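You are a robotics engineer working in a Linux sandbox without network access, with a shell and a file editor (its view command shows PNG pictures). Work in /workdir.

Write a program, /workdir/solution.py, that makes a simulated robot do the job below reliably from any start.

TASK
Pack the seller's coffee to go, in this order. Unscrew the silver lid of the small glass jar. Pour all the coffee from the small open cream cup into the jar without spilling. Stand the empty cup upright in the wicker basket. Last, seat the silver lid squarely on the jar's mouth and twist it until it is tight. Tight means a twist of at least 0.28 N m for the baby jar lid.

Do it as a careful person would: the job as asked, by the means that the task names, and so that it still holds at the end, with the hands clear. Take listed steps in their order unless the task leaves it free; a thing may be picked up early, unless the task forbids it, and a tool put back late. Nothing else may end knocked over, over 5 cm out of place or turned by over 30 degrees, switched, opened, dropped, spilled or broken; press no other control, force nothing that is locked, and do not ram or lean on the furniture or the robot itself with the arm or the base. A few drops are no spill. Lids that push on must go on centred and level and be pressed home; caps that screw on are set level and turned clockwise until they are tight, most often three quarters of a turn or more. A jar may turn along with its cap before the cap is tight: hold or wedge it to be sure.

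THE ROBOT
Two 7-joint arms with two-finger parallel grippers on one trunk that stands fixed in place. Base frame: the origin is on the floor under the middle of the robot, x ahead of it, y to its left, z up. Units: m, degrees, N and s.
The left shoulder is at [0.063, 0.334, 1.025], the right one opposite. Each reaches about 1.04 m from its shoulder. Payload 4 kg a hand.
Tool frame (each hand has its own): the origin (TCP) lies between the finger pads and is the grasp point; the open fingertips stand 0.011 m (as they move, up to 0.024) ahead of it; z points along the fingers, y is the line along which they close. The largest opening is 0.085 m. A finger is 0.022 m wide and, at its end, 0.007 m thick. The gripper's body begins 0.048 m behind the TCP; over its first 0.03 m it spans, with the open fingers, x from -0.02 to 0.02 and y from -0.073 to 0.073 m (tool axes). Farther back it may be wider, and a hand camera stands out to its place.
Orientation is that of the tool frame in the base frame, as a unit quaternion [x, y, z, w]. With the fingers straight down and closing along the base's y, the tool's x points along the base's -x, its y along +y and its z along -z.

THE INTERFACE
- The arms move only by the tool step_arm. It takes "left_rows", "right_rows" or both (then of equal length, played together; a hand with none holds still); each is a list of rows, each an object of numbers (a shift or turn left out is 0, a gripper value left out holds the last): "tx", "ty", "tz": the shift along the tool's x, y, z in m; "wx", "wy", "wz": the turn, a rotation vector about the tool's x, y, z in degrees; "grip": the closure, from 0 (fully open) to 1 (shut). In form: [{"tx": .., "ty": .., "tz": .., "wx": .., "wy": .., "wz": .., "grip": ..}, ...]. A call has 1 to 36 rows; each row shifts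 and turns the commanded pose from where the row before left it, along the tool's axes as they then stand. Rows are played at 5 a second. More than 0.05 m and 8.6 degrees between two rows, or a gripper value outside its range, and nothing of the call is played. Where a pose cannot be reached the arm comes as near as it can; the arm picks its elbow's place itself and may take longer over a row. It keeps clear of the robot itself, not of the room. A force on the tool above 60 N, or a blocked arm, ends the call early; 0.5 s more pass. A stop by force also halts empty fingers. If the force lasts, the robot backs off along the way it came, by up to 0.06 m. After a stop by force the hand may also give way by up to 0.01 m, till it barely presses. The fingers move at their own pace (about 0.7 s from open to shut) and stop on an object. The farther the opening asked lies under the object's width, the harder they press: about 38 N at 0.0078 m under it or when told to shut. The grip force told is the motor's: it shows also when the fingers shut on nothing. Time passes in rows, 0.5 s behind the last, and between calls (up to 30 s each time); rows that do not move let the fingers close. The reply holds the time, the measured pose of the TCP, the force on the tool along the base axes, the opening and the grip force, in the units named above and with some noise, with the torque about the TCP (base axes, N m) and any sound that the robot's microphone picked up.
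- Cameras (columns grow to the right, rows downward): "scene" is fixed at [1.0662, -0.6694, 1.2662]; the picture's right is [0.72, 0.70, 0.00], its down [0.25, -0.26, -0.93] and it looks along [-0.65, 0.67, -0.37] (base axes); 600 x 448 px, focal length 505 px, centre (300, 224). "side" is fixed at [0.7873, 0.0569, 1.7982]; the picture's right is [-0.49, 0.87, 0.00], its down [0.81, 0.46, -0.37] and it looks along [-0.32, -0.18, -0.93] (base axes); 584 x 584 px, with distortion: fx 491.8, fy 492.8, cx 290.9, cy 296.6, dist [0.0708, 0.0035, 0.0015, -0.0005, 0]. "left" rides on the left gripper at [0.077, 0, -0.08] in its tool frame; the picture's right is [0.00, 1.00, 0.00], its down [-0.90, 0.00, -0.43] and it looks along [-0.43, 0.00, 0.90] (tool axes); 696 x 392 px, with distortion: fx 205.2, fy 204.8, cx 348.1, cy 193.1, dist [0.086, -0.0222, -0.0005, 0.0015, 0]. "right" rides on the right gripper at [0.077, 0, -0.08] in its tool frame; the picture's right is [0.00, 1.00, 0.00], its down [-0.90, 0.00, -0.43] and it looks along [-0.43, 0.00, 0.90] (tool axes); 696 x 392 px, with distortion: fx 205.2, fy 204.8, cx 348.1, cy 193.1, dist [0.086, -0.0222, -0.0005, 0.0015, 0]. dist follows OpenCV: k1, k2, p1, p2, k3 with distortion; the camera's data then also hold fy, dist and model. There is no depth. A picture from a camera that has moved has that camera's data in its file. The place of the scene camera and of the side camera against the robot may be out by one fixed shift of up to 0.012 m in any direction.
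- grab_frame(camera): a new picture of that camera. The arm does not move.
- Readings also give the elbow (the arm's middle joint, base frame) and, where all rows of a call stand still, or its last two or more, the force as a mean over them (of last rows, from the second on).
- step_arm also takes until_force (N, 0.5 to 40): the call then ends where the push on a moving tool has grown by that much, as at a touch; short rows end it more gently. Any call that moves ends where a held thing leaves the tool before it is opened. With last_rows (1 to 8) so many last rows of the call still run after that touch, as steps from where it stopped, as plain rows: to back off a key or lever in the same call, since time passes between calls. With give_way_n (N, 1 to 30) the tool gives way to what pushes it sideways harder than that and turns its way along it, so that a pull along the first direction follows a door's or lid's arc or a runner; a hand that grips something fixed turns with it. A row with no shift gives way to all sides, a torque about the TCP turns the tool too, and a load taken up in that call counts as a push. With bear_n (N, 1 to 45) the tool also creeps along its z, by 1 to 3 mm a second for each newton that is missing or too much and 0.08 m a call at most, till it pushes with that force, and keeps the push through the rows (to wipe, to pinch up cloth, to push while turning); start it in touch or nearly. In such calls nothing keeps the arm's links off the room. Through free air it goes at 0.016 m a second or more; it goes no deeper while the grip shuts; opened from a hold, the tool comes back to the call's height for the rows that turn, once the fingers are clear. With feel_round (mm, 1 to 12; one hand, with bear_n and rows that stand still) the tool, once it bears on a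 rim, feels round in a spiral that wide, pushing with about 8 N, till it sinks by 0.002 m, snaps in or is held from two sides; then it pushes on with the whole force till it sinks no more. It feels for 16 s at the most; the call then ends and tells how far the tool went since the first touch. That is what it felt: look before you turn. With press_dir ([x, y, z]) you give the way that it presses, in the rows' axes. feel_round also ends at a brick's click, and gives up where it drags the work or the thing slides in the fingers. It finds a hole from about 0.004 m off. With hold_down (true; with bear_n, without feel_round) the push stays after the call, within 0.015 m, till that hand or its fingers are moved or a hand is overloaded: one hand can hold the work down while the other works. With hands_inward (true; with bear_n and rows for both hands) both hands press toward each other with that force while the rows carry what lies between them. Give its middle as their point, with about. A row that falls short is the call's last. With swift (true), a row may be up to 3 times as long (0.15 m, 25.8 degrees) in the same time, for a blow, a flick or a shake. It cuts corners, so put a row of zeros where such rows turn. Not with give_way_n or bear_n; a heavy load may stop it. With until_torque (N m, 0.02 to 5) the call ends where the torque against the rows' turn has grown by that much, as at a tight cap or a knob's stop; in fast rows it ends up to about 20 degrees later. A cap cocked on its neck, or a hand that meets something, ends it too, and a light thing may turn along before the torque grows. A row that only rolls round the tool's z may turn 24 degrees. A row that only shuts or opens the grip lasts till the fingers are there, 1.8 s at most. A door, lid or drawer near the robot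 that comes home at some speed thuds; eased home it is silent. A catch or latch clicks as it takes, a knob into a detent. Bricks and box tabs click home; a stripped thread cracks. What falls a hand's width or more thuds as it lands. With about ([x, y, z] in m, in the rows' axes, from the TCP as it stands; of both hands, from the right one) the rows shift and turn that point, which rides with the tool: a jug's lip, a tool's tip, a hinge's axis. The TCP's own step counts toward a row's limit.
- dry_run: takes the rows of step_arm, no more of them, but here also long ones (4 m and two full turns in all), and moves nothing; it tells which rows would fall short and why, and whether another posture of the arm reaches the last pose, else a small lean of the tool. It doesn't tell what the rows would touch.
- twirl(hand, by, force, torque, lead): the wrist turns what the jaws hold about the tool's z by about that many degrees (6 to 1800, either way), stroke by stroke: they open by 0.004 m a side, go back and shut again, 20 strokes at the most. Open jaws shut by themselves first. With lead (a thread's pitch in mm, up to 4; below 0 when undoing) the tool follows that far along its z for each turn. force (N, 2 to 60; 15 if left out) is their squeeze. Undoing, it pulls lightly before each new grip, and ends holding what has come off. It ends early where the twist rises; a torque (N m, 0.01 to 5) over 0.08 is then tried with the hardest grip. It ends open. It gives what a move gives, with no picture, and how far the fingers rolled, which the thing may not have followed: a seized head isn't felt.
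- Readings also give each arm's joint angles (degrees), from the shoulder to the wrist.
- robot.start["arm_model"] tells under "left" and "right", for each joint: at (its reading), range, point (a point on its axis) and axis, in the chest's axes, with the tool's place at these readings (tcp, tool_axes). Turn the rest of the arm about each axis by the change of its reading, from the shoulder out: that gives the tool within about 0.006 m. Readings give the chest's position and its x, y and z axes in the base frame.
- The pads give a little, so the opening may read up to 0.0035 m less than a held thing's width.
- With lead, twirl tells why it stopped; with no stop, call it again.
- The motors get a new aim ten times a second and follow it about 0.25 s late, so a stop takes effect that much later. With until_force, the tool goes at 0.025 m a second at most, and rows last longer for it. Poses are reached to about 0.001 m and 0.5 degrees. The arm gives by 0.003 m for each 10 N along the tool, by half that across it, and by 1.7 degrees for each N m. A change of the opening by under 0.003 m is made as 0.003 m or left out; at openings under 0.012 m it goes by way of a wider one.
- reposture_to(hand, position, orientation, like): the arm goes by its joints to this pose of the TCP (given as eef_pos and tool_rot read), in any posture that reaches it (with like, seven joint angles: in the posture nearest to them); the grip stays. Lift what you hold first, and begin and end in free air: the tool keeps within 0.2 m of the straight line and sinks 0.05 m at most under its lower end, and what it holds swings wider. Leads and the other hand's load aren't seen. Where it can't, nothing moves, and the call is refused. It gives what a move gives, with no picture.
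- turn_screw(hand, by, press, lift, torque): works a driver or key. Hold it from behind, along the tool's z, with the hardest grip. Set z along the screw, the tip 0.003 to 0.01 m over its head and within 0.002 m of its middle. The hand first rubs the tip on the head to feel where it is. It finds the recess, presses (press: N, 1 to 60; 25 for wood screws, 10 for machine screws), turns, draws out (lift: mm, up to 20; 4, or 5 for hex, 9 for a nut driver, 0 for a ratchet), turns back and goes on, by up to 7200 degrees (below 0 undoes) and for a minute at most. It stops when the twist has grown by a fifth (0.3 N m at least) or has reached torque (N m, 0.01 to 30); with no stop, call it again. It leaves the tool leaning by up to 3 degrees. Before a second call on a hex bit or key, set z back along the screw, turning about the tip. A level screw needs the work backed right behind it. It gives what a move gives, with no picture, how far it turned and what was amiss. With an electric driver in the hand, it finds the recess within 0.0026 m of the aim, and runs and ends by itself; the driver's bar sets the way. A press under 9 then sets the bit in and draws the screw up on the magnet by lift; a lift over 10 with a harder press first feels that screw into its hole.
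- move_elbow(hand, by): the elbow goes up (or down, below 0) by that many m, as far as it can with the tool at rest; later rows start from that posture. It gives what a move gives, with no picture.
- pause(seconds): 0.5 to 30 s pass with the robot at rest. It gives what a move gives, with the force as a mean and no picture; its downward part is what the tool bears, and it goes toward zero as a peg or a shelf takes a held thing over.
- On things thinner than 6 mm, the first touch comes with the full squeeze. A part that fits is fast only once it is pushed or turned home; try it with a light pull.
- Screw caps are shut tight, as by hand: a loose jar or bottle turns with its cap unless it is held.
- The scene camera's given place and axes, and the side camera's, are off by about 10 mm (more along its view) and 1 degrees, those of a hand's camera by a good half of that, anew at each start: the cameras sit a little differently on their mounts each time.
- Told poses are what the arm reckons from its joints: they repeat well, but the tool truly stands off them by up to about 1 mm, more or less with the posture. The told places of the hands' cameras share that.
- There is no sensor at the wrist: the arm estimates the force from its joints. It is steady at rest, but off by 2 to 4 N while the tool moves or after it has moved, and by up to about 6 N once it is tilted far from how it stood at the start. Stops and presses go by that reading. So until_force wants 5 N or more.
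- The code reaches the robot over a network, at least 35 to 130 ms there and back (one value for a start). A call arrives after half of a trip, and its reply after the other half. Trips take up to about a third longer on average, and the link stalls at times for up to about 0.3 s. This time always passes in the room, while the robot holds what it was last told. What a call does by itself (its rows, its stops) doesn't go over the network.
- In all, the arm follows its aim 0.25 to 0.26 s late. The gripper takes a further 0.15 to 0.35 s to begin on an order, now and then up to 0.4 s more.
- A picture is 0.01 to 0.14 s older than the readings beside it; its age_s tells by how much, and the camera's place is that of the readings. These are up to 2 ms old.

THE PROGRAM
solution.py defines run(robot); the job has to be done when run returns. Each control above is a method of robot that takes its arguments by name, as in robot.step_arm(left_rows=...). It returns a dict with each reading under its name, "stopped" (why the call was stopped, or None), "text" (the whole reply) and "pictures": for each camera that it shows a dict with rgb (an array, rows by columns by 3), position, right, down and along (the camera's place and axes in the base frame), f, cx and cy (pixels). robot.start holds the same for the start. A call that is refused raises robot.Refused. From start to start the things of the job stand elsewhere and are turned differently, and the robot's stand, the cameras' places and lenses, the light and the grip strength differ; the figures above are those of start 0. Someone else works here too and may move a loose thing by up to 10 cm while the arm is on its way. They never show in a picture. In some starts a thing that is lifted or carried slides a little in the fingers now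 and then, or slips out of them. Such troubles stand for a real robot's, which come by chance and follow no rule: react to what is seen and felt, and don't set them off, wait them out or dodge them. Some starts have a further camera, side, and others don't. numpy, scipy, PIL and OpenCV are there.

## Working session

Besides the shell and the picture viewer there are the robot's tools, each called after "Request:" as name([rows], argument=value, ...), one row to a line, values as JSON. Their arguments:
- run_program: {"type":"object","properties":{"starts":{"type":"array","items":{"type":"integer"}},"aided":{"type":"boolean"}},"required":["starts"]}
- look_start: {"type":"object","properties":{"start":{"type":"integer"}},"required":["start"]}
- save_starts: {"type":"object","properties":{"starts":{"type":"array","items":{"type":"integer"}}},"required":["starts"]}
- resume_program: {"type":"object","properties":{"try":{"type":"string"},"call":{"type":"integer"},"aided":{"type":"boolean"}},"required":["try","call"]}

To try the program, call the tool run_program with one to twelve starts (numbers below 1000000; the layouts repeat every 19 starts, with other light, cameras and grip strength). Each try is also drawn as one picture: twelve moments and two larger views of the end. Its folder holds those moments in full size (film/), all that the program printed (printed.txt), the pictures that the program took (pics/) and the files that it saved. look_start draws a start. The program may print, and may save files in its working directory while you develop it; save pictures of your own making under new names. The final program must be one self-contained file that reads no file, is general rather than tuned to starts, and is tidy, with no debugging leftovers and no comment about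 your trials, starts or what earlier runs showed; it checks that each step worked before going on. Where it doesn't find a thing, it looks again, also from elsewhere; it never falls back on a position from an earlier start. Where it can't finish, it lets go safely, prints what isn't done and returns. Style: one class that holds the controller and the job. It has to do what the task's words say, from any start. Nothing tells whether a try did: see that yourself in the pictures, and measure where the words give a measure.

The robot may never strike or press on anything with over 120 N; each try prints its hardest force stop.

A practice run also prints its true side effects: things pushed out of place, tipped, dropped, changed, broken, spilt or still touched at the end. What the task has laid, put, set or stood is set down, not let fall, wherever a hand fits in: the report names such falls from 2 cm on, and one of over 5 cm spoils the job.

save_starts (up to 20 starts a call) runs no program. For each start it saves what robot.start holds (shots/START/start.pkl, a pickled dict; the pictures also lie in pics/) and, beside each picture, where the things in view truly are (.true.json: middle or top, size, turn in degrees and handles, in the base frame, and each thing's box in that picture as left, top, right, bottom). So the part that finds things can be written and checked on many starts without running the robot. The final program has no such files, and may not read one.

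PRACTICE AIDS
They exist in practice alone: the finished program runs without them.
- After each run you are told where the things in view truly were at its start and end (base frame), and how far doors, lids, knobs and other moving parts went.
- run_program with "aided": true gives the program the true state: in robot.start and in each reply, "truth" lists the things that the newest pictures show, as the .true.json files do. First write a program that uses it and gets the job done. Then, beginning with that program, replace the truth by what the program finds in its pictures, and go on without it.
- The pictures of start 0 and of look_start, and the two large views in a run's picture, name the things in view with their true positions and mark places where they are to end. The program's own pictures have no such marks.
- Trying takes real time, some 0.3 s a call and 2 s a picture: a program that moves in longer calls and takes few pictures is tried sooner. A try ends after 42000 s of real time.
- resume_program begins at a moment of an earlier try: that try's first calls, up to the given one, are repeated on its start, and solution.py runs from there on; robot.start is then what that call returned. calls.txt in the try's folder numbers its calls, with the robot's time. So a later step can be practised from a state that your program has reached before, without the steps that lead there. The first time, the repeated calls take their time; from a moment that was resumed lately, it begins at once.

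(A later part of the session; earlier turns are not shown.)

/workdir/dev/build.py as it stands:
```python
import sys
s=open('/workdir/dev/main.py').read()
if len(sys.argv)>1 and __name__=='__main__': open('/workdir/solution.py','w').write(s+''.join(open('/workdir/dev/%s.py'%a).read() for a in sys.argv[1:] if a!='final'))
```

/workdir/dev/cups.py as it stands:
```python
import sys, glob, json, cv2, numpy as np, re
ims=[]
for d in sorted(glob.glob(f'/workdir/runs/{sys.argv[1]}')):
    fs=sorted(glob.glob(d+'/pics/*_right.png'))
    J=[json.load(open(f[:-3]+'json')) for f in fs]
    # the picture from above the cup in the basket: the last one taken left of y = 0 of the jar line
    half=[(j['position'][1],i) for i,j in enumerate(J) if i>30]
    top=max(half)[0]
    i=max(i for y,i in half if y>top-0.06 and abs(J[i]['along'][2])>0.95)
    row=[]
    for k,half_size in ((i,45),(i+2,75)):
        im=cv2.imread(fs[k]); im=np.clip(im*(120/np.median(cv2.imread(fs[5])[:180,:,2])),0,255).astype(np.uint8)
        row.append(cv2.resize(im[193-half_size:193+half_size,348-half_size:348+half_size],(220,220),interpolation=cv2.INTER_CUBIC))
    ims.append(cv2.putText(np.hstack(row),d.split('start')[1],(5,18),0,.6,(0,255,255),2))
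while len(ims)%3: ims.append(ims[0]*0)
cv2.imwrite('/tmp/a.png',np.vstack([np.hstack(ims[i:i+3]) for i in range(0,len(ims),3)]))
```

View /tmp/a.png

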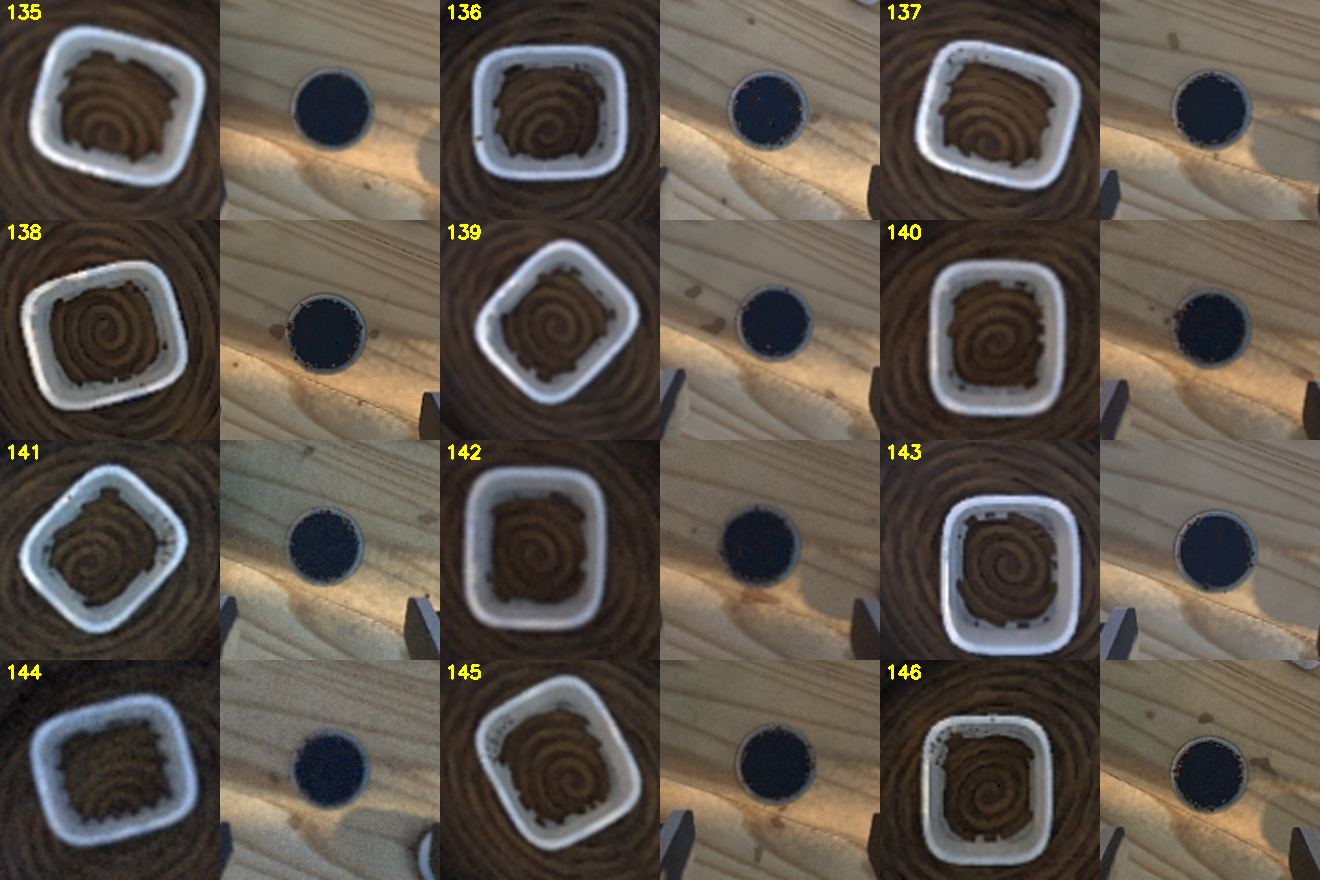

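Request:
resume_program(try="038_start135", call=188)

```text
start 135: the program ran to its end; ended at 374 s after 15 calls; force stops 0; side effects: jar is still touched; jar/cap is still touched; picture: runs/039_start135/film.png
truly, at the start (base frame, m): baby jar middle [0.63, -0.15, 0.831], turned 180.0 degrees; snack cup middle [0.495, -0.339, 0.826], turned 112.0 degrees; wicker basket top [0.568, 0.055, 0.807], turned 92.0 degrees; wicker basket middle [0.568, 0.055, 0.841], turned 92.0 degrees; baby jar lid middle [0.63, -0.15, 0.858], turned 180.0 degrees
truly, at the end (base frame, m): baby jar middle [0.629, -0.152, 0.831], turned -175.0 degrees; snack cup middle [0.582, 0.061, 0.833], turned 112.0 degrees; wicker basket top [0.568, 0.055, 0.807], turned 92.0 degrees; baby jar lid middle [0.629, -0.152, 0.858], turned -106.0 degrees; pepper-labeled shaker flap middle [0.766, -0.178, 0.865], turned to -0.0 degrees (shut 0.0, open 120.0); kitchen scale tare button middle [0.764, -0.07, 0.819], slid to -0.0 (shut 0.0, open 0.002); pepper-labeled shaker middle [0.79, -0.18, 0.83], turned 175.0 degrees; pepper-labeled shaker top middle [0.79, -0.18, 0.858], turned 175.0 degrees; salt-labeled shaker flap middle [0.77, -0.267, 0.865], turned to -0.0 degrees (shut 0.0, open 120.0); salt-labeled shaker middle [0.79, -0.265, 0.83], turned -176.0 degrees; salt-labeled shaker top middle [0.79, -0.265, 0.858], turned -176.0 degrees; wicker basket middle [0.568, 0.055, 0.841], turned 92.0 degrees; scale power switch middle [0.764, 0.052, 0.822], slid to 0.0 (shut 0.0, open 0.008); kitchen scale middle [0.85, -0.015, 0.809], turned -90.0 degrees; serving bowl middle [0.81, -0.415, 0.83], turned 180.0 degrees; coin middle [0.76, 0.15, 0.801], turned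 180.0 degrees
truly, parts that move: salt-labeled shaker flap turns from 0 (shut) to 120 (open) degrees: -0 at the start, -0 to -0 on the way, -0 at the end; pepper-labeled shaker flap turns from 0 (shut) to 120 (open) degrees: -0 at the start, -0 to -0 on the way, -0 at the end; kitchen scale tare button slides from 0 (shut) to 2 (open) mm: -0 at the start, -0 to -0 on the way, -0 at the end; scale power switch slides from 0 (shut) to 8 (open) mm: 0 at the start, 0 to 0 on the way, 0 at the end; dial turns from 0 (shut) to 355 (open) degrees: 0 at the start, 0 to 0 on the way, 0 at the end
at the last tightening step: right Tz 0.65 left Tz -0.73 width 0.0573
at rest after a new grip 0.02 -0.11
undoing in half degrees 0.03/-0.12 -0.19/-0.03 -0.35/0.35 -0.46/0.46 -0.49/0.48 -0.49/0.47 -0.49/0.48 -0.52/0.48 -0.53/0.49 -0.52/0.48 -0.56/0.48 -0.56/0.49
```

Request:
resume_program(try="038_start144", call=186)

```text
start 144: the program ran to its end; ended at 354 s after 15 calls; force stops 0; side effects: jar is still touched; jar/cap is still touched; picture: runs/040_start144/film.png
truly, at the start (base frame, m): baby jar middle [0.63, -0.15, 0.831], turned 180.0 degrees; snack cup middle [0.487, -0.12, 0.826], turned -174.0 degrees; wicker basket top [0.577, 0.306, 0.807], turned -180.0 degrees; baby jar lid middle [0.63, -0.15, 0.858], turned 180.0 degrees; pepper-labeled shaker flap middle [0.766, -0.178, 0.865], turned to -0.0 degrees (shut 0.0, open 120.0)
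truly, at the end (base frame, m): baby jar middle [0.63, -0.151, 0.831], turned -176.0 degrees; snack cup middle [0.586, 0.325, 0.833], turned 157.0 degrees; wicker basket top [0.577, 0.306, 0.807], turned -180.0 degrees; baby jar lid middle [0.629, -0.151, 0.858], turned 5.0 degrees; pepper-labeled shaker flap middle [0.766, -0.178, 0.865], turned to -0.0 degrees (shut 0.0, open 120.0); kitchen scale tare button middle [0.764, -0.07, 0.819], slid to -0.0 (shut 0.0, open 0.002); pepper-labeled shaker middle [0.79, -0.18, 0.83], turned 175.0 degrees; pepper-labeled shaker top middle [0.79, -0.18, 0.858], turned 175.0 degrees; salt-labeled shaker flap middle [0.77, -0.267, 0.865], turned to -0.0 degrees (shut 0.0, open 120.0); salt-labeled shaker middle [0.79, -0.265, 0.83], turned -176.0 degrees; salt-labeled shaker top middle [0.79, -0.265, 0.858], turned -176.0 degrees; scale power switch middle [0.764, 0.052, 0.822], slid to 0.0 (shut 0.0, open 0.008); kitchen scale middle [0.85, -0.015, 0.809], turned -90.0 degrees; serving bowl middle [0.81, -0.415, 0.83], turned 180.0 degrees; coin middle [0.76, 0.15, 0.801], turned 180.0 degrees; kitchen timer middle [0.99, -0.17, 0.817], turned -90.0 degrees
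truly, parts that move: pepper-labeled shaker flap turns from 0 (shut) to 120 (open) degrees: -0 at the start, -0 to -0 on the way, -0 at the end; salt-labeled shaker flap turns from 0 (shut) to 120 (open) degrees: -0 at the start, -0 to -0 on the way, -0 at the end; kitchen scale tare button slides from 0 (shut) to 2 (open) mm: -0 at the start, -0 to -0 on the way, -0 at the end; scale power switch slides from 0 (shut) to 8 (open) mm: 0 at the start, 0 to 0 on the way, 0 at the end; dial turns from 0 (shut) to 355 (open) degrees: 0 at the start, 0 to 0 on the way, 0 at the end; spray bottle trigger turns from 0 (shut) to 20 (open) degrees: -0 at the start, -0 to -0 on the way, -0 at the end
at the last tightening step: right Tz 1.26 left Tz -0.91 width 0.0571
at rest after a new grip -0.05 0.16
undoing in half degrees -0.12/0.26 -0.29/0.50 -0.39/0.69 -0.42/0.83 -0.49/0.86 -0.49/0.85 -0.47/0.84 -0.45/0.81 -0.44/0.81 -0.43/0.81 -0.39/0.69 -0.38/0.67
```

```bash
cd /workdir && python3 dev/build.py final && cmp solution.py runs/038_start135/solution.py && echo "final restored, identical to run 038"
```

```text
final restored, identical to run 038
```

```bash
cd /workdir && cmp solution.py dev/main.py && cmp solution.py runs/038_start135/solution.py && echo "solution.py is the final file" && wc -l solution.py && ls runs | tail -4
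```

```text
solution.py is the final file
1146 solution.py
038_start145
038_start146
039_start135
040_start144
```

Request:
run_program(starts=[147,148,149,150,151,152,153])

```text
start 147: the program ran to its end; ended at 360 s after 195 calls; force stops 0; side effects: none; picture: runs/041_start147/film.png
truly, at the start (base frame, m): baby jar middle [0.63, -0.1, 0.831], turned 180.0 degrees; snack cup middle [0.621, -0.404, 0.826], turned 98.0 degrees; wicker basket top [0.6, 0.17, 0.807], turned -90.0 degrees; wicker basket middle [0.6, 0.17, 0.841], turned -90.0 degrees; baby jar lid middle [0.63, -0.1, 0.858], turned 180.0 degrees
truly, at the end (base frame, m): baby jar middle [0.628, -0.101, 0.831], turned -176.0 degrees; snack cup middle [0.601, 0.175, 0.833], turned -137.0 degrees; wicker basket top [0.6, 0.17, 0.807], turned -90.0 degrees; baby jar lid middle [0.628, -0.101, 0.858], turned -110.0 degrees; pepper-labeled shaker flap middle [0.766, -0.128, 0.865], turned to -0.0 degrees (shut 0.0, open 120.0); salt-labeled shaker flap middle [0.77, -0.217, 0.865], turned to -0.0 degrees (shut 0.0, open 120.0); pepper-labeled shaker top middle [0.79, -0.13, 0.858], turned 175.0 degrees; pepper-labeled shaker middle [0.79, -0.13, 0.83], turned 175.0 degrees; kitchen scale tare button middle [0.764, -0.02, 0.819], slid to -0.0 (shut 0.0, open 0.002); salt-labeled shaker top middle [0.79, -0.215, 0.858], turned -176.0 degrees; salt-labeled shaker middle [0.79, -0.215, 0.83], turned -176.0 degrees; scale power switch middle [0.764, 0.102, 0.822], slid to 0.0 (shut 0.0, open 0.008); wicker basket middle [0.6, 0.17, 0.841], turned -90.0 degrees; kitchen scale middle [0.85, 0.035, 0.809], turned -90.0 degrees; serving bowl middle [0.81, -0.365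, 0.83], turned 180.0 degrees; coin middle [0.76, 0.2, 0.801], turned 180.0 degrees
truly, parts that move: salt-labeled shaker flap turns from 0 (shut) to 120 (open) degrees: -0 at the start, -0 to -0 on the way, -0 at the end; pepper-labeled shaker flap turns from 0 (shut) to 120 (open) degrees: -0 at the start, -0 to -0 on the way, -0 at the end; kitchen scale tare button slides from 0 (shut) to 2 (open) mm: -0 at the start, -0 to -0 on the way, -0 at the end; scale power switch slides from 0 (shut) to 8 (open) mm: 0 at the start, 0 to 0 on the way, 0 at the end; dial turns from 0 (shut) to 355 (open) degrees: 0 at the start, 0 to 0 on the way, 0 at the end
The coffee is packed.

start 148: the program ran to its end; ended at 395 s after 214 calls; force stops 0; side effects: none; picture: runs/041_start148/film.png
truly, at the start (base frame, m): baby jar middle [0.63, -0.05, 0.831], turned 180.0 degrees; snack cup middle [0.634, -0.126, 0.826], turned 6.0 degrees; wicker basket top [0.581, 0.245, 0.807], turned -83.0 degrees; wicker basket middle [0.581, 0.245, 0.841], turned -83.0 degrees; baby jar lid middle [0.63, -0.05, 0.858], turned 180.0 degrees
truly, at the end (base frame, m): baby jar middle [0.629, -0.015, 0.831], turned -176.0 degrees; snack cup middle [0.589, 0.254, 0.833], turned -42.0 degrees; wicker basket top [0.581, 0.245, 0.807], turned -83.0 degrees; baby jar lid middle [0.629, -0.015, 0.858], turned -130.0 degrees; pepper-labeled shaker flap middle [0.766, -0.078, 0.865], turned to -0.0 degrees (shut 0.0, open 120.0); kitchen scale tare button middle [0.764, 0.03, 0.819], slid to -0.0 (shut 0.0, open 0.002); pepper-labeled shaker top middle [0.79, -0.08, 0.858], turned 175.0 degrees; salt-labeled shaker flap middle [0.77, -0.167, 0.865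], turned to -0.0 degrees (shut 0.0, open 120.0); pepper-labeled shaker middle [0.79, -0.08, 0.83], turned 175.0 degrees; salt-labeled shaker top middle [0.79, -0.165, 0.858], turned -176.0 degrees; salt-labeled shaker middle [0.79, -0.165, 0.83], turned -176.0 degrees; scale power switch middle [0.764, 0.152, 0.822], slid to 0.0 (shut 0.0, open 0.008); wicker basket middle [0.581, 0.245, 0.841], turned -83.0 degrees; kitchen scale middle [0.85, 0.085, 0.809], turned -90.0 degrees; coin middle [0.76, 0.25, 0.801], turned 180.0 degrees; serving bowl middle [0.81, -0.315, 0.83], turned 180.0 degrees
truly, parts that move: salt-labeled shaker flap turns from 0 (shut) to 120 (open) degrees: -0 at the start, -0 to -0 on the way, -0 at the end; pepper-labeled shaker flap turns from 0 (shut) to 120 (open) degrees: -0 at the start, -0 to -0 on the way, -0 at the end; kitchen scale tare button slides from 0 (shut) to 2 (open) mm: -0 at the start, -0 to -0 on the way, -0 at the end; scale power switch slides from 0 (shut) to 8 (open) mm: 0 at the start, 0 to 0 on the way, 0 at the end; dial turns from 0 (shut) to 355 (open) degrees: 0 at the start, 0 to 0 on the way, 0 at the end
The coffee is packed.

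start 149: the program ran to its end; ended at 365 s after 195 calls; force stops 0; side effects: none; picture: runs/041_start149/film.png
truly, at the start (base frame, m): baby jar middle [0.63, -0.15, 0.831], turned 180.0 degrees; snack cup middle [0.554, -0.418, 0.826], turned -93.0 degrees; wicker basket top [0.551, 0.328, 0.807], turned -99.0 degrees; baby jar lid middle [0.63, -0.15, 0.858], turned 180.0 degrees; wicker basket middle [0.551, 0.328, 0.841], turned -99.0 degrees
truly, at the end (base frame, m): baby jar middle [0.629, -0.148, 0.831], turned -175.0 degrees; snack cup middle [0.55, 0.32, 0.833], turned 84.0 degrees; wicker basket top [0.551, 0.328, 0.807], turned -99.0 degrees; baby jar lid middle [0.629, -0.148, 0.858], turned -111.0 degrees; pepper-labeled shaker flap middle [0.766, -0.178, 0.865], turned to -0.0 degrees (shut 0.0, open 120.0); salt-labeled shaker flap middle [0.77, -0.267, 0.865], turned to -0.0 degrees (shut 0.0, open 120.0); pepper-labeled shaker top middle [0.79, -0.18, 0.858], turned 175.0 degrees; pepper-labeled shaker middle [0.79, -0.18, 0.83], turned 175.0 degrees; kitchen scale tare button middle [0.764, -0.07, 0.819], slid to -0.0 (shut 0.0, open 0.002); salt-labeled shaker top middle [0.79, -0.265, 0.858], turned -176.0 degrees; salt-labeled shaker middle [0.79, -0.265, 0.83], turned -176.0 degrees; scale power switch middle [0.764, 0.052, 0.822], slid to 0.0 (shut 0.0, open 0.008); kitchen scale middle [0.85, -0.015, 0.809], turned -90.0 degrees; serving bowl middle [0.81, -0.415, 0.83], turned 180.0 degrees; coin middle [0.76, 0.15, 0.801], turned 180.0 degrees; dial middle [0.99, -0.17, 0.848], turned to 0.0 degrees (shut 0.0, open 355.0)
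truly, parts that move: salt-labeled shaker flap turns from 0 (shut) to 120 (open) degrees: -0 at the start, -0 to -0 on the way, -0 at the end; pepper-labeled shaker flap turns from 0 (shut) to 120 (open) degrees: -0 at the start, -0 to -0 on the way, -0 at the end; kitchen scale tare button slides from 0 (shut) to 2 (open) mm: -0 at the start, -0 to -0 on the way, -0 at the end; scale power switch slides from 0 (shut) to 8 (open) mm: 0 at the start, 0 to 0 on the way, 0 at the end; dial turns from 0 (shut) to 355 (open) degrees: 0 at the start, 0 to 0 on the way, 0 at the end; spray bottle trigger turns from 0 (shut) to 20 (open) degrees: -0 at the start, -0 to -0 on the way, -0 at the end
The coffee is packed.

start 150: the program ran to its end; ended at 367 s after 196 calls; force stops 0; side effects: none; picture: runs/041_start150/film.png
truly, at the start (base frame, m): baby jar middle [0.63, -0.15, 0.831], turned 180.0 degrees; snack cup middle [0.573, -0.385, 0.826], turned 49.0 degrees; wicker basket top [0.586, 0.099, 0.807], turned 102.0 degrees; wicker basket middle [0.586, 0.099, 0.841], turned 102.0 degrees; baby jar lid middle [0.63, -0.15, 0.858], turned 180.0 degrees; scale power switch middle [0.764, 0.052, 0.822], slid to 0.0 (shut 0.0, open 0.008); coin middle [0.76, 0.15, 0.801], turned 180.0 degrees
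truly, at the end (base frame, m): baby jar middle [0.63, -0.151, 0.831], turned -179.0 degrees; snack cup middle [0.594, 0.106, 0.833], turned 24.0 degrees; wicker basket top [0.586, 0.099, 0.807], turned 102.0 degrees; baby jar lid middle [0.63, -0.151, 0.858], turned -137.0 degrees; pepper-labeled shaker flap middle [0.766, -0.178, 0.865], turned to -0.0 degrees (shut 0.0, open 120.0); salt-labeled shaker flap middle [0.77, -0.267, 0.865], turned to -0.0 degrees (shut 0.0, open 120.0); pepper-labeled shaker top middle [0.79, -0.18, 0.858], turned 175.0 degrees; pepper-labeled shaker middle [0.79, -0.18, 0.83], turned 175.0 degrees; kitchen scale tare button middle [0.764, -0.07, 0.819], slid to -0.0 (shut 0.0, open 0.002); salt-labeled shaker top middle [0.79, -0.265, 0.858], turned -176.0 degrees; salt-labeled shaker middle [0.79, -0.265, 0.83], turned -176.0 degrees; wicker basket middle [0.586, 0.099, 0.841], turned 102.0 degrees; scale power switch middle [0.764, 0.052, 0.822], slid to 0.0 (shut 0.0, open 0.008); kitchen scale middle [0.85, -0.015, 0.809], turned -90.0 degrees; serving bowl middle [0.81, -0.415, 0.83], turned 180.0 degrees; coin middle [0.76, 0.15, 0.801], turned 180.0 degrees
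truly, parts that move: scale power switch slides from 0 (shut) to 8 (open) mm: 0 at the start, 0 to 0 on the way, 0 at the end; salt-labeled shaker flap turns from 0 (shut) to 120 (open) degrees: -0 at the start, -0 to -0 on the way, -0 at the end; pepper-labeled shaker flap turns from 0 (shut) to 120 (open) degrees: -0 at the start, -0 to -0 on the way, -0 at the end; kitchen scale tare button slides from 0 (shut) to 2 (open) mm: -0 at the start, -0 to -0 on the way, -0 at the end; dial turns from 0 (shut) to 355 (open) degrees: 0 at the start, 0 to 0 on the way, 0 at the end
The coffee is packed.

start 151: the program ran to its end; ended at 357 s after 195 calls; force stops 0; side effects: none; picture: runs/041_start151/film.png
truly, at the start (base frame, m): baby jar middle [0.68, -0.05, 0.831], turned 180.0 degrees; snack cup middle [0.717, -0.236, 0.826], turned -143.0 degrees; wicker basket top [0.619, 0.305, 0.807], turned -112.0 degrees; wicker basket middle [0.619, 0.305, 0.841], turned -112.0 degrees; baby jar lid middle [0.68, -0.05, 0.858], turned 180.0 degrees
truly, at the end (base frame, m): baby jar middle [0.678, -0.052, 0.831], turned -176.0 degrees; snack cup middle [0.614, 0.298, 0.833], turned -116.0 degrees; wicker basket top [0.619, 0.305, 0.807], turned -112.0 degrees; baby jar lid middle [0.678, -0.052, 0.858], turned -131.0 degrees; pepper-labeled shaker flap middle [0.816, -0.078, 0.865], turned to -0.0 degrees (shut 0.0, open 120.0); salt-labeled shaker flap middle [0.82, -0.167, 0.865], turned to -0.0 degrees (shut 0.0, open 120.0); pepper-labeled shaker top middle [0.84, -0.08, 0.858], turned 175.0 degrees; pepper-labeled shaker middle [0.84, -0.08, 0.83], turned 175.0 degrees; kitchen scale tare button middle [0.814, 0.03, 0.819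], slid to -0.0 (shut 0.0, open 0.002); salt-labeled shaker top middle [0.84, -0.165, 0.858], turned -176.0 degrees; salt-labeled shaker middle [0.84, -0.165, 0.83], turned -176.0 degrees; scale power switch middle [0.814, 0.152, 0.822], slid to 0.0 (shut 0.0, open 0.008); kitchen scale middle [0.9, 0.085, 0.809], turned -90.0 degrees; serving bowl middle [0.86, -0.315, 0.83], turned 180.0 degrees; coin middle [0.81, 0.25, 0.801], turned 180.0 degrees; wicker basket middle [0.619, 0.305, 0.841], turned -112.0 degrees
truly, parts that move: salt-labeled shaker flap turns from 0 (shut) to 120 (open) degrees: -0 at the start, -0 to -0 on the way, -0 at the end; pepper-labeled shaker flap turns from 0 (shut) to 120 (open) degrees: -0 at the start, -0 to -0 on the way, -0 at the end; kitchen scale tare button slides from 0 (shut) to 2 (open) mm: -0 at the start, -0 to -0 on the way, -0 at the end; scale power switch slides from 0 (shut) to 8 (open) mm: 0 at the start, 0 to 0 on the way, 0 at the end; dial turns from 0 (shut) to 355 (open) degrees: 0 at the start, 0 to 0 on the way, 0 at the end
The coffee is packed.

start 152: the program ran to its end; ended at 364 s after 200 calls; force stops 0; side effects: none; picture: runs/041_start152/film.png
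truly, at the start (base frame, m): baby jar middle [0.63, -0.15, 0.831], turned 180.0 degrees; snack cup middle [0.696, -0.38, 0.826], turned 164.0 degrees; wicker basket top [0.549, 0.137, 0.807], turned -104.0 degrees; baby jar lid middle [0.63, -0.15, 0.858], turned 180.0 degrees; wicker basket middle [0.549, 0.137, 0.841], turned -104.0 degrees
truly, at the end (base frame, m): baby jar middle [0.629, -0.151, 0.831], turned -177.0 degrees; snack cup middle [0.565, 0.145, 0.833], turned 179.0 degrees; wicker basket top [0.549, 0.137, 0.807], turned -104.0 degrees; baby jar lid middle [0.629, -0.151, 0.858], turned -108.0 degrees; pepper-labeled shaker flap middle [0.766, -0.178, 0.865], turned to -0.0 degrees (shut 0.0, open 120.0); salt-labeled shaker flap middle [0.77, -0.267, 0.865], turned to -0.0 degrees (shut 0.0, open 120.0); pepper-labeled shaker top middle [0.79, -0.18, 0.858], turned 175.0 degrees; pepper-labeled shaker middle [0.79, -0.18, 0.83], turned 175.0 degrees; kitchen scale tare button middle [0.764, -0.07, 0.819], slid to -0.0 (shut 0.0, open 0.002); salt-labeled shaker top middle [0.79, -0.265, 0.858], turned -176.0 degrees; salt-labeled shaker middle [0.79, -0.265, 0.83], turned -176.0 degrees; scale power switch middle [0.764, 0.052, 0.822], slid to 0.0 (shut 0.0, open 0.008); wicker basket middle [0.549, 0.137, 0.841], turned -104.0 degrees; kitchen scale middle [0.85, -0.015, 0.809], turned -90.0 degrees; serving bowl middle [0.81, -0.415, 0.83], turned 180.0 degrees; coin middle [0.76, 0.15, 0.801], turned 180.0 degrees
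truly, parts that move: salt-labeled shaker flap turns from 0 (shut) to 120 (open) degrees: -0 at the start, -0 to -0 on the way, -0 at the end; pepper-labeled shaker flap turns from 0 (shut) to 120 (open) degrees: -0 at the start, -0 to -0 on the way, -0 at the end; kitchen scale tare button slides from 0 (shut) to 2 (open) mm: -0 at the start, -0 to -0 on the way, -0 at the end; scale power switch slides from 0 (shut) to 8 (open) mm: 0 at the start, 0 to 0 on the way, 0 at the end; dial turns from 0 (shut) to 355 (open) degrees: 0 at the start, 0 to 0 on the way, 0 at the end
The coffee is packed.

start 153: the program ran to its end; ended at 355 s after 196 calls; force stops 0; side effects: none; picture: runs/041_start153/film.png
truly, at the start (base frame, m): baby jar middle [0.63, -0.1, 0.831], turned 180.0 degrees; snack cup middle [0.533, -0.411, 0.826], turned 49.0 degrees; wicker basket top [0.547, 0.383, 0.807], turned -178.0 degrees; wicker basket middle [0.547, 0.383, 0.841], turned -178.0 degrees; baby jar lid middle [0.63, -0.1, 0.858], turned 180.0 degrees; scale power switch middle [0.764, 0.102, 0.822], slid to 0.0 (shut 0.0, open 0.008)
truly, at the end (base frame, m): baby jar middle [0.63, -0.098, 0.831], turned -178.0 degrees; snack cup middle [0.552, 0.392, 0.833], turned 132.0 degrees; wicker basket top [0.547, 0.383, 0.807], turned -178.0 degrees; baby jar lid middle [0.63, -0.098, 0.858], turned -110.0 degrees; pepper-labeled shaker flap middle [0.766, -0.128, 0.865], turned to -0.0 degrees (shut 0.0, open 120.0); salt-labeled shaker flap middle [0.77, -0.216, 0.865], turned to -0.0 degrees (shut 0.0, open 120.0); pepper-labeled shaker top middle [0.79, -0.13, 0.858], turned 175.0 degrees; pepper-labeled shaker middle [0.79, -0.13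, 0.83], turned 175.0 degrees; kitchen scale tare button middle [0.764, -0.02, 0.819], slid to -0.0 (shut 0.0, open 0.002); salt-labeled shaker top middle [0.79, -0.215, 0.858], turned -176.0 degrees; salt-labeled shaker middle [0.79, -0.215, 0.83], turned -176.0 degrees; scale power switch middle [0.764, 0.102, 0.822], slid to 0.0 (shut 0.0, open 0.008); kitchen scale middle [0.85, 0.035, 0.809], turned -90.0 degrees; serving bowl middle [0.81, -0.365, 0.83], turned 180.0 degrees; coin middle [0.76, 0.2, 0.801], turned -180.0 degrees; dial middle [0.99, -0.12, 0.848], turned to 0.0 degrees (shut 0.0, open 355.0)
truly, parts that move: scale power switch slides from 0 (shut) to 8 (open) mm: 0 at the start, 0 to 0 on the way, 0 at the end; salt-labeled shaker flap turns from 0 (shut) to 120 (open) degrees: -0 at the start, -0 to -0 on the way, -0 at the end; pepper-labeled shaker flap turns from 0 (shut) to 120 (open) degrees: -0 at the start, -0 to -0 on the way, -0 at the end; kitchen scale tare button slides from 0 (shut) to 2 (open) mm: -0 at the start, -0 to -0 on the way, -0 at the end; dial turns from 0 (shut) to 355 (open) degrees: 0 at the start, 0 to 0 on the way, 0 at the end; spray bottle trigger turns from 0 (shut) to 20 (open) degrees: -0 at the start, -0 to -0 on the way, -0 at the end
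The coffee is packed.
```

```bash
cd /workdir && python3 dev/cups.py '041_*' && cp /tmp/a.png /tmp/cups41.png && python3 - <<'EOF'
import glob, cv2, numpy as np
ims=[]
for d in sorted(glob.glob('/workdir/runs/038_*'))+sorted(glob.glob('/workdir/runs/041_*')):
    im=cv2.imread(sorted(glob.glob(d+'/film/*s.png'))[-1])
    h,w=im.shape[:2]
    im=cv2.resize(im[int(h*0.4):,int(w*0.1):int(w*0.95)],(340,180),interpolation=cv2.INTER_AREA)
    ims.append(cv2.putText(im.copy(),d.split('start')[1],(5,18),0,.6,(0,255,255),2))
while len(ims)%4: ims.append(ims[0]*0)
cv2.imwrite('/tmp/ends.png',np.vstack([np.hstack(ims[i:i+4]) for i in range(0,len(ims),4)]))
EOF
cat runs/038_start*/printed.txt runs/041_start*/printed.txt | sort | uniq -c; cmp solution.py runs/041_start153/solution.py && echo identical
```

```text
     19 The coffee is packed.
identical
```

View /tmp/cups41.png

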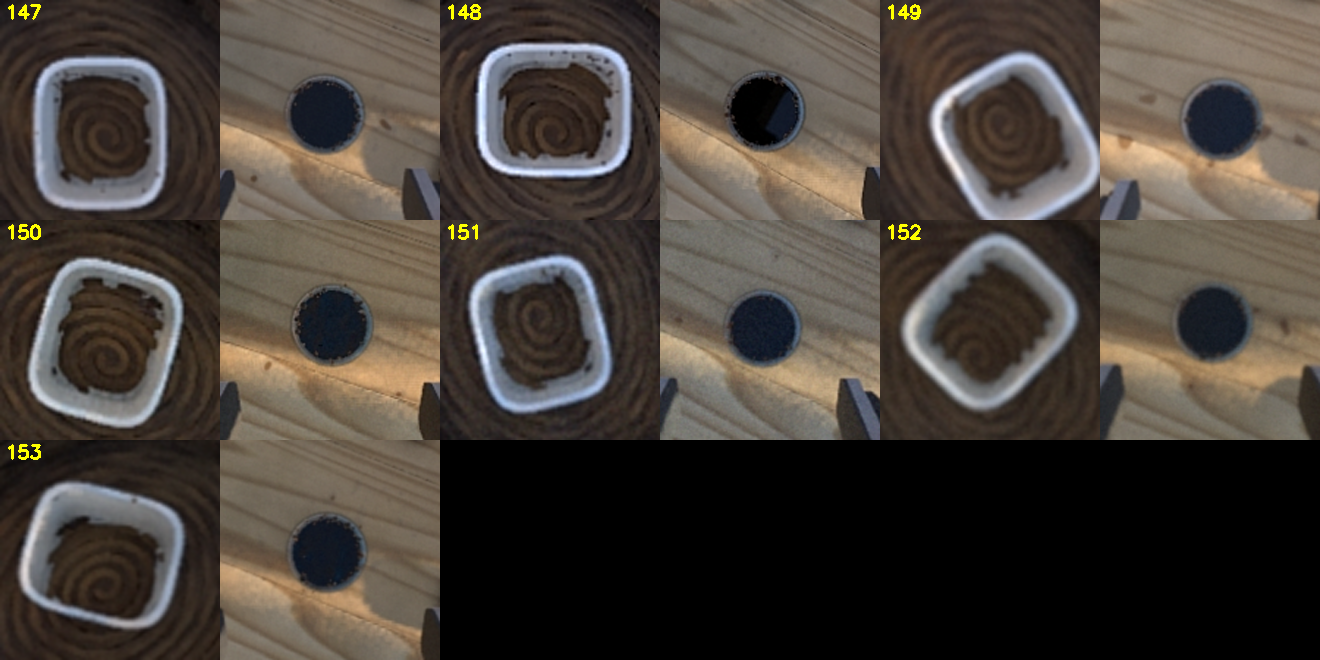

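View /tmp/ends.png

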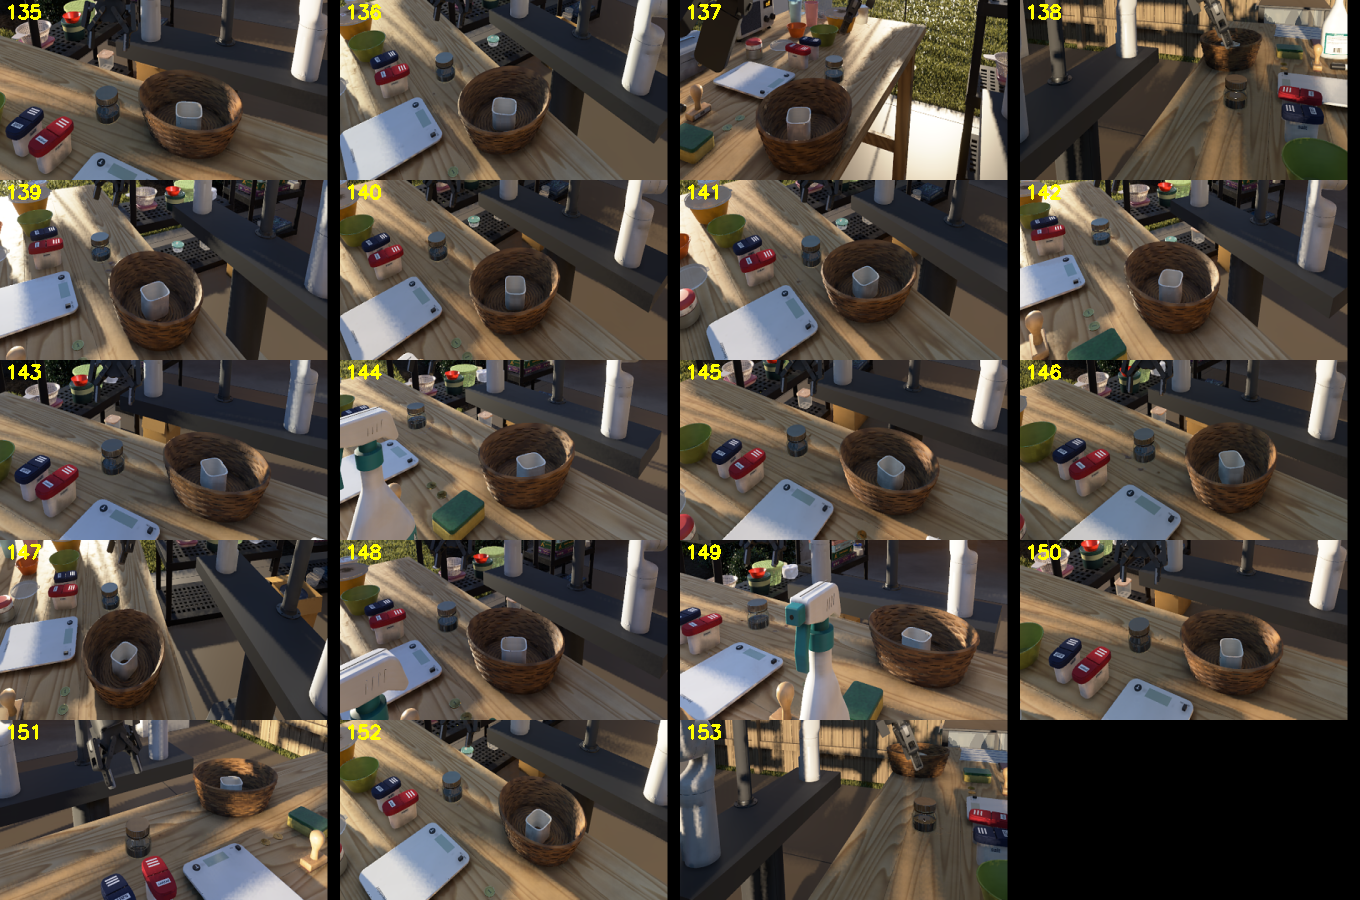

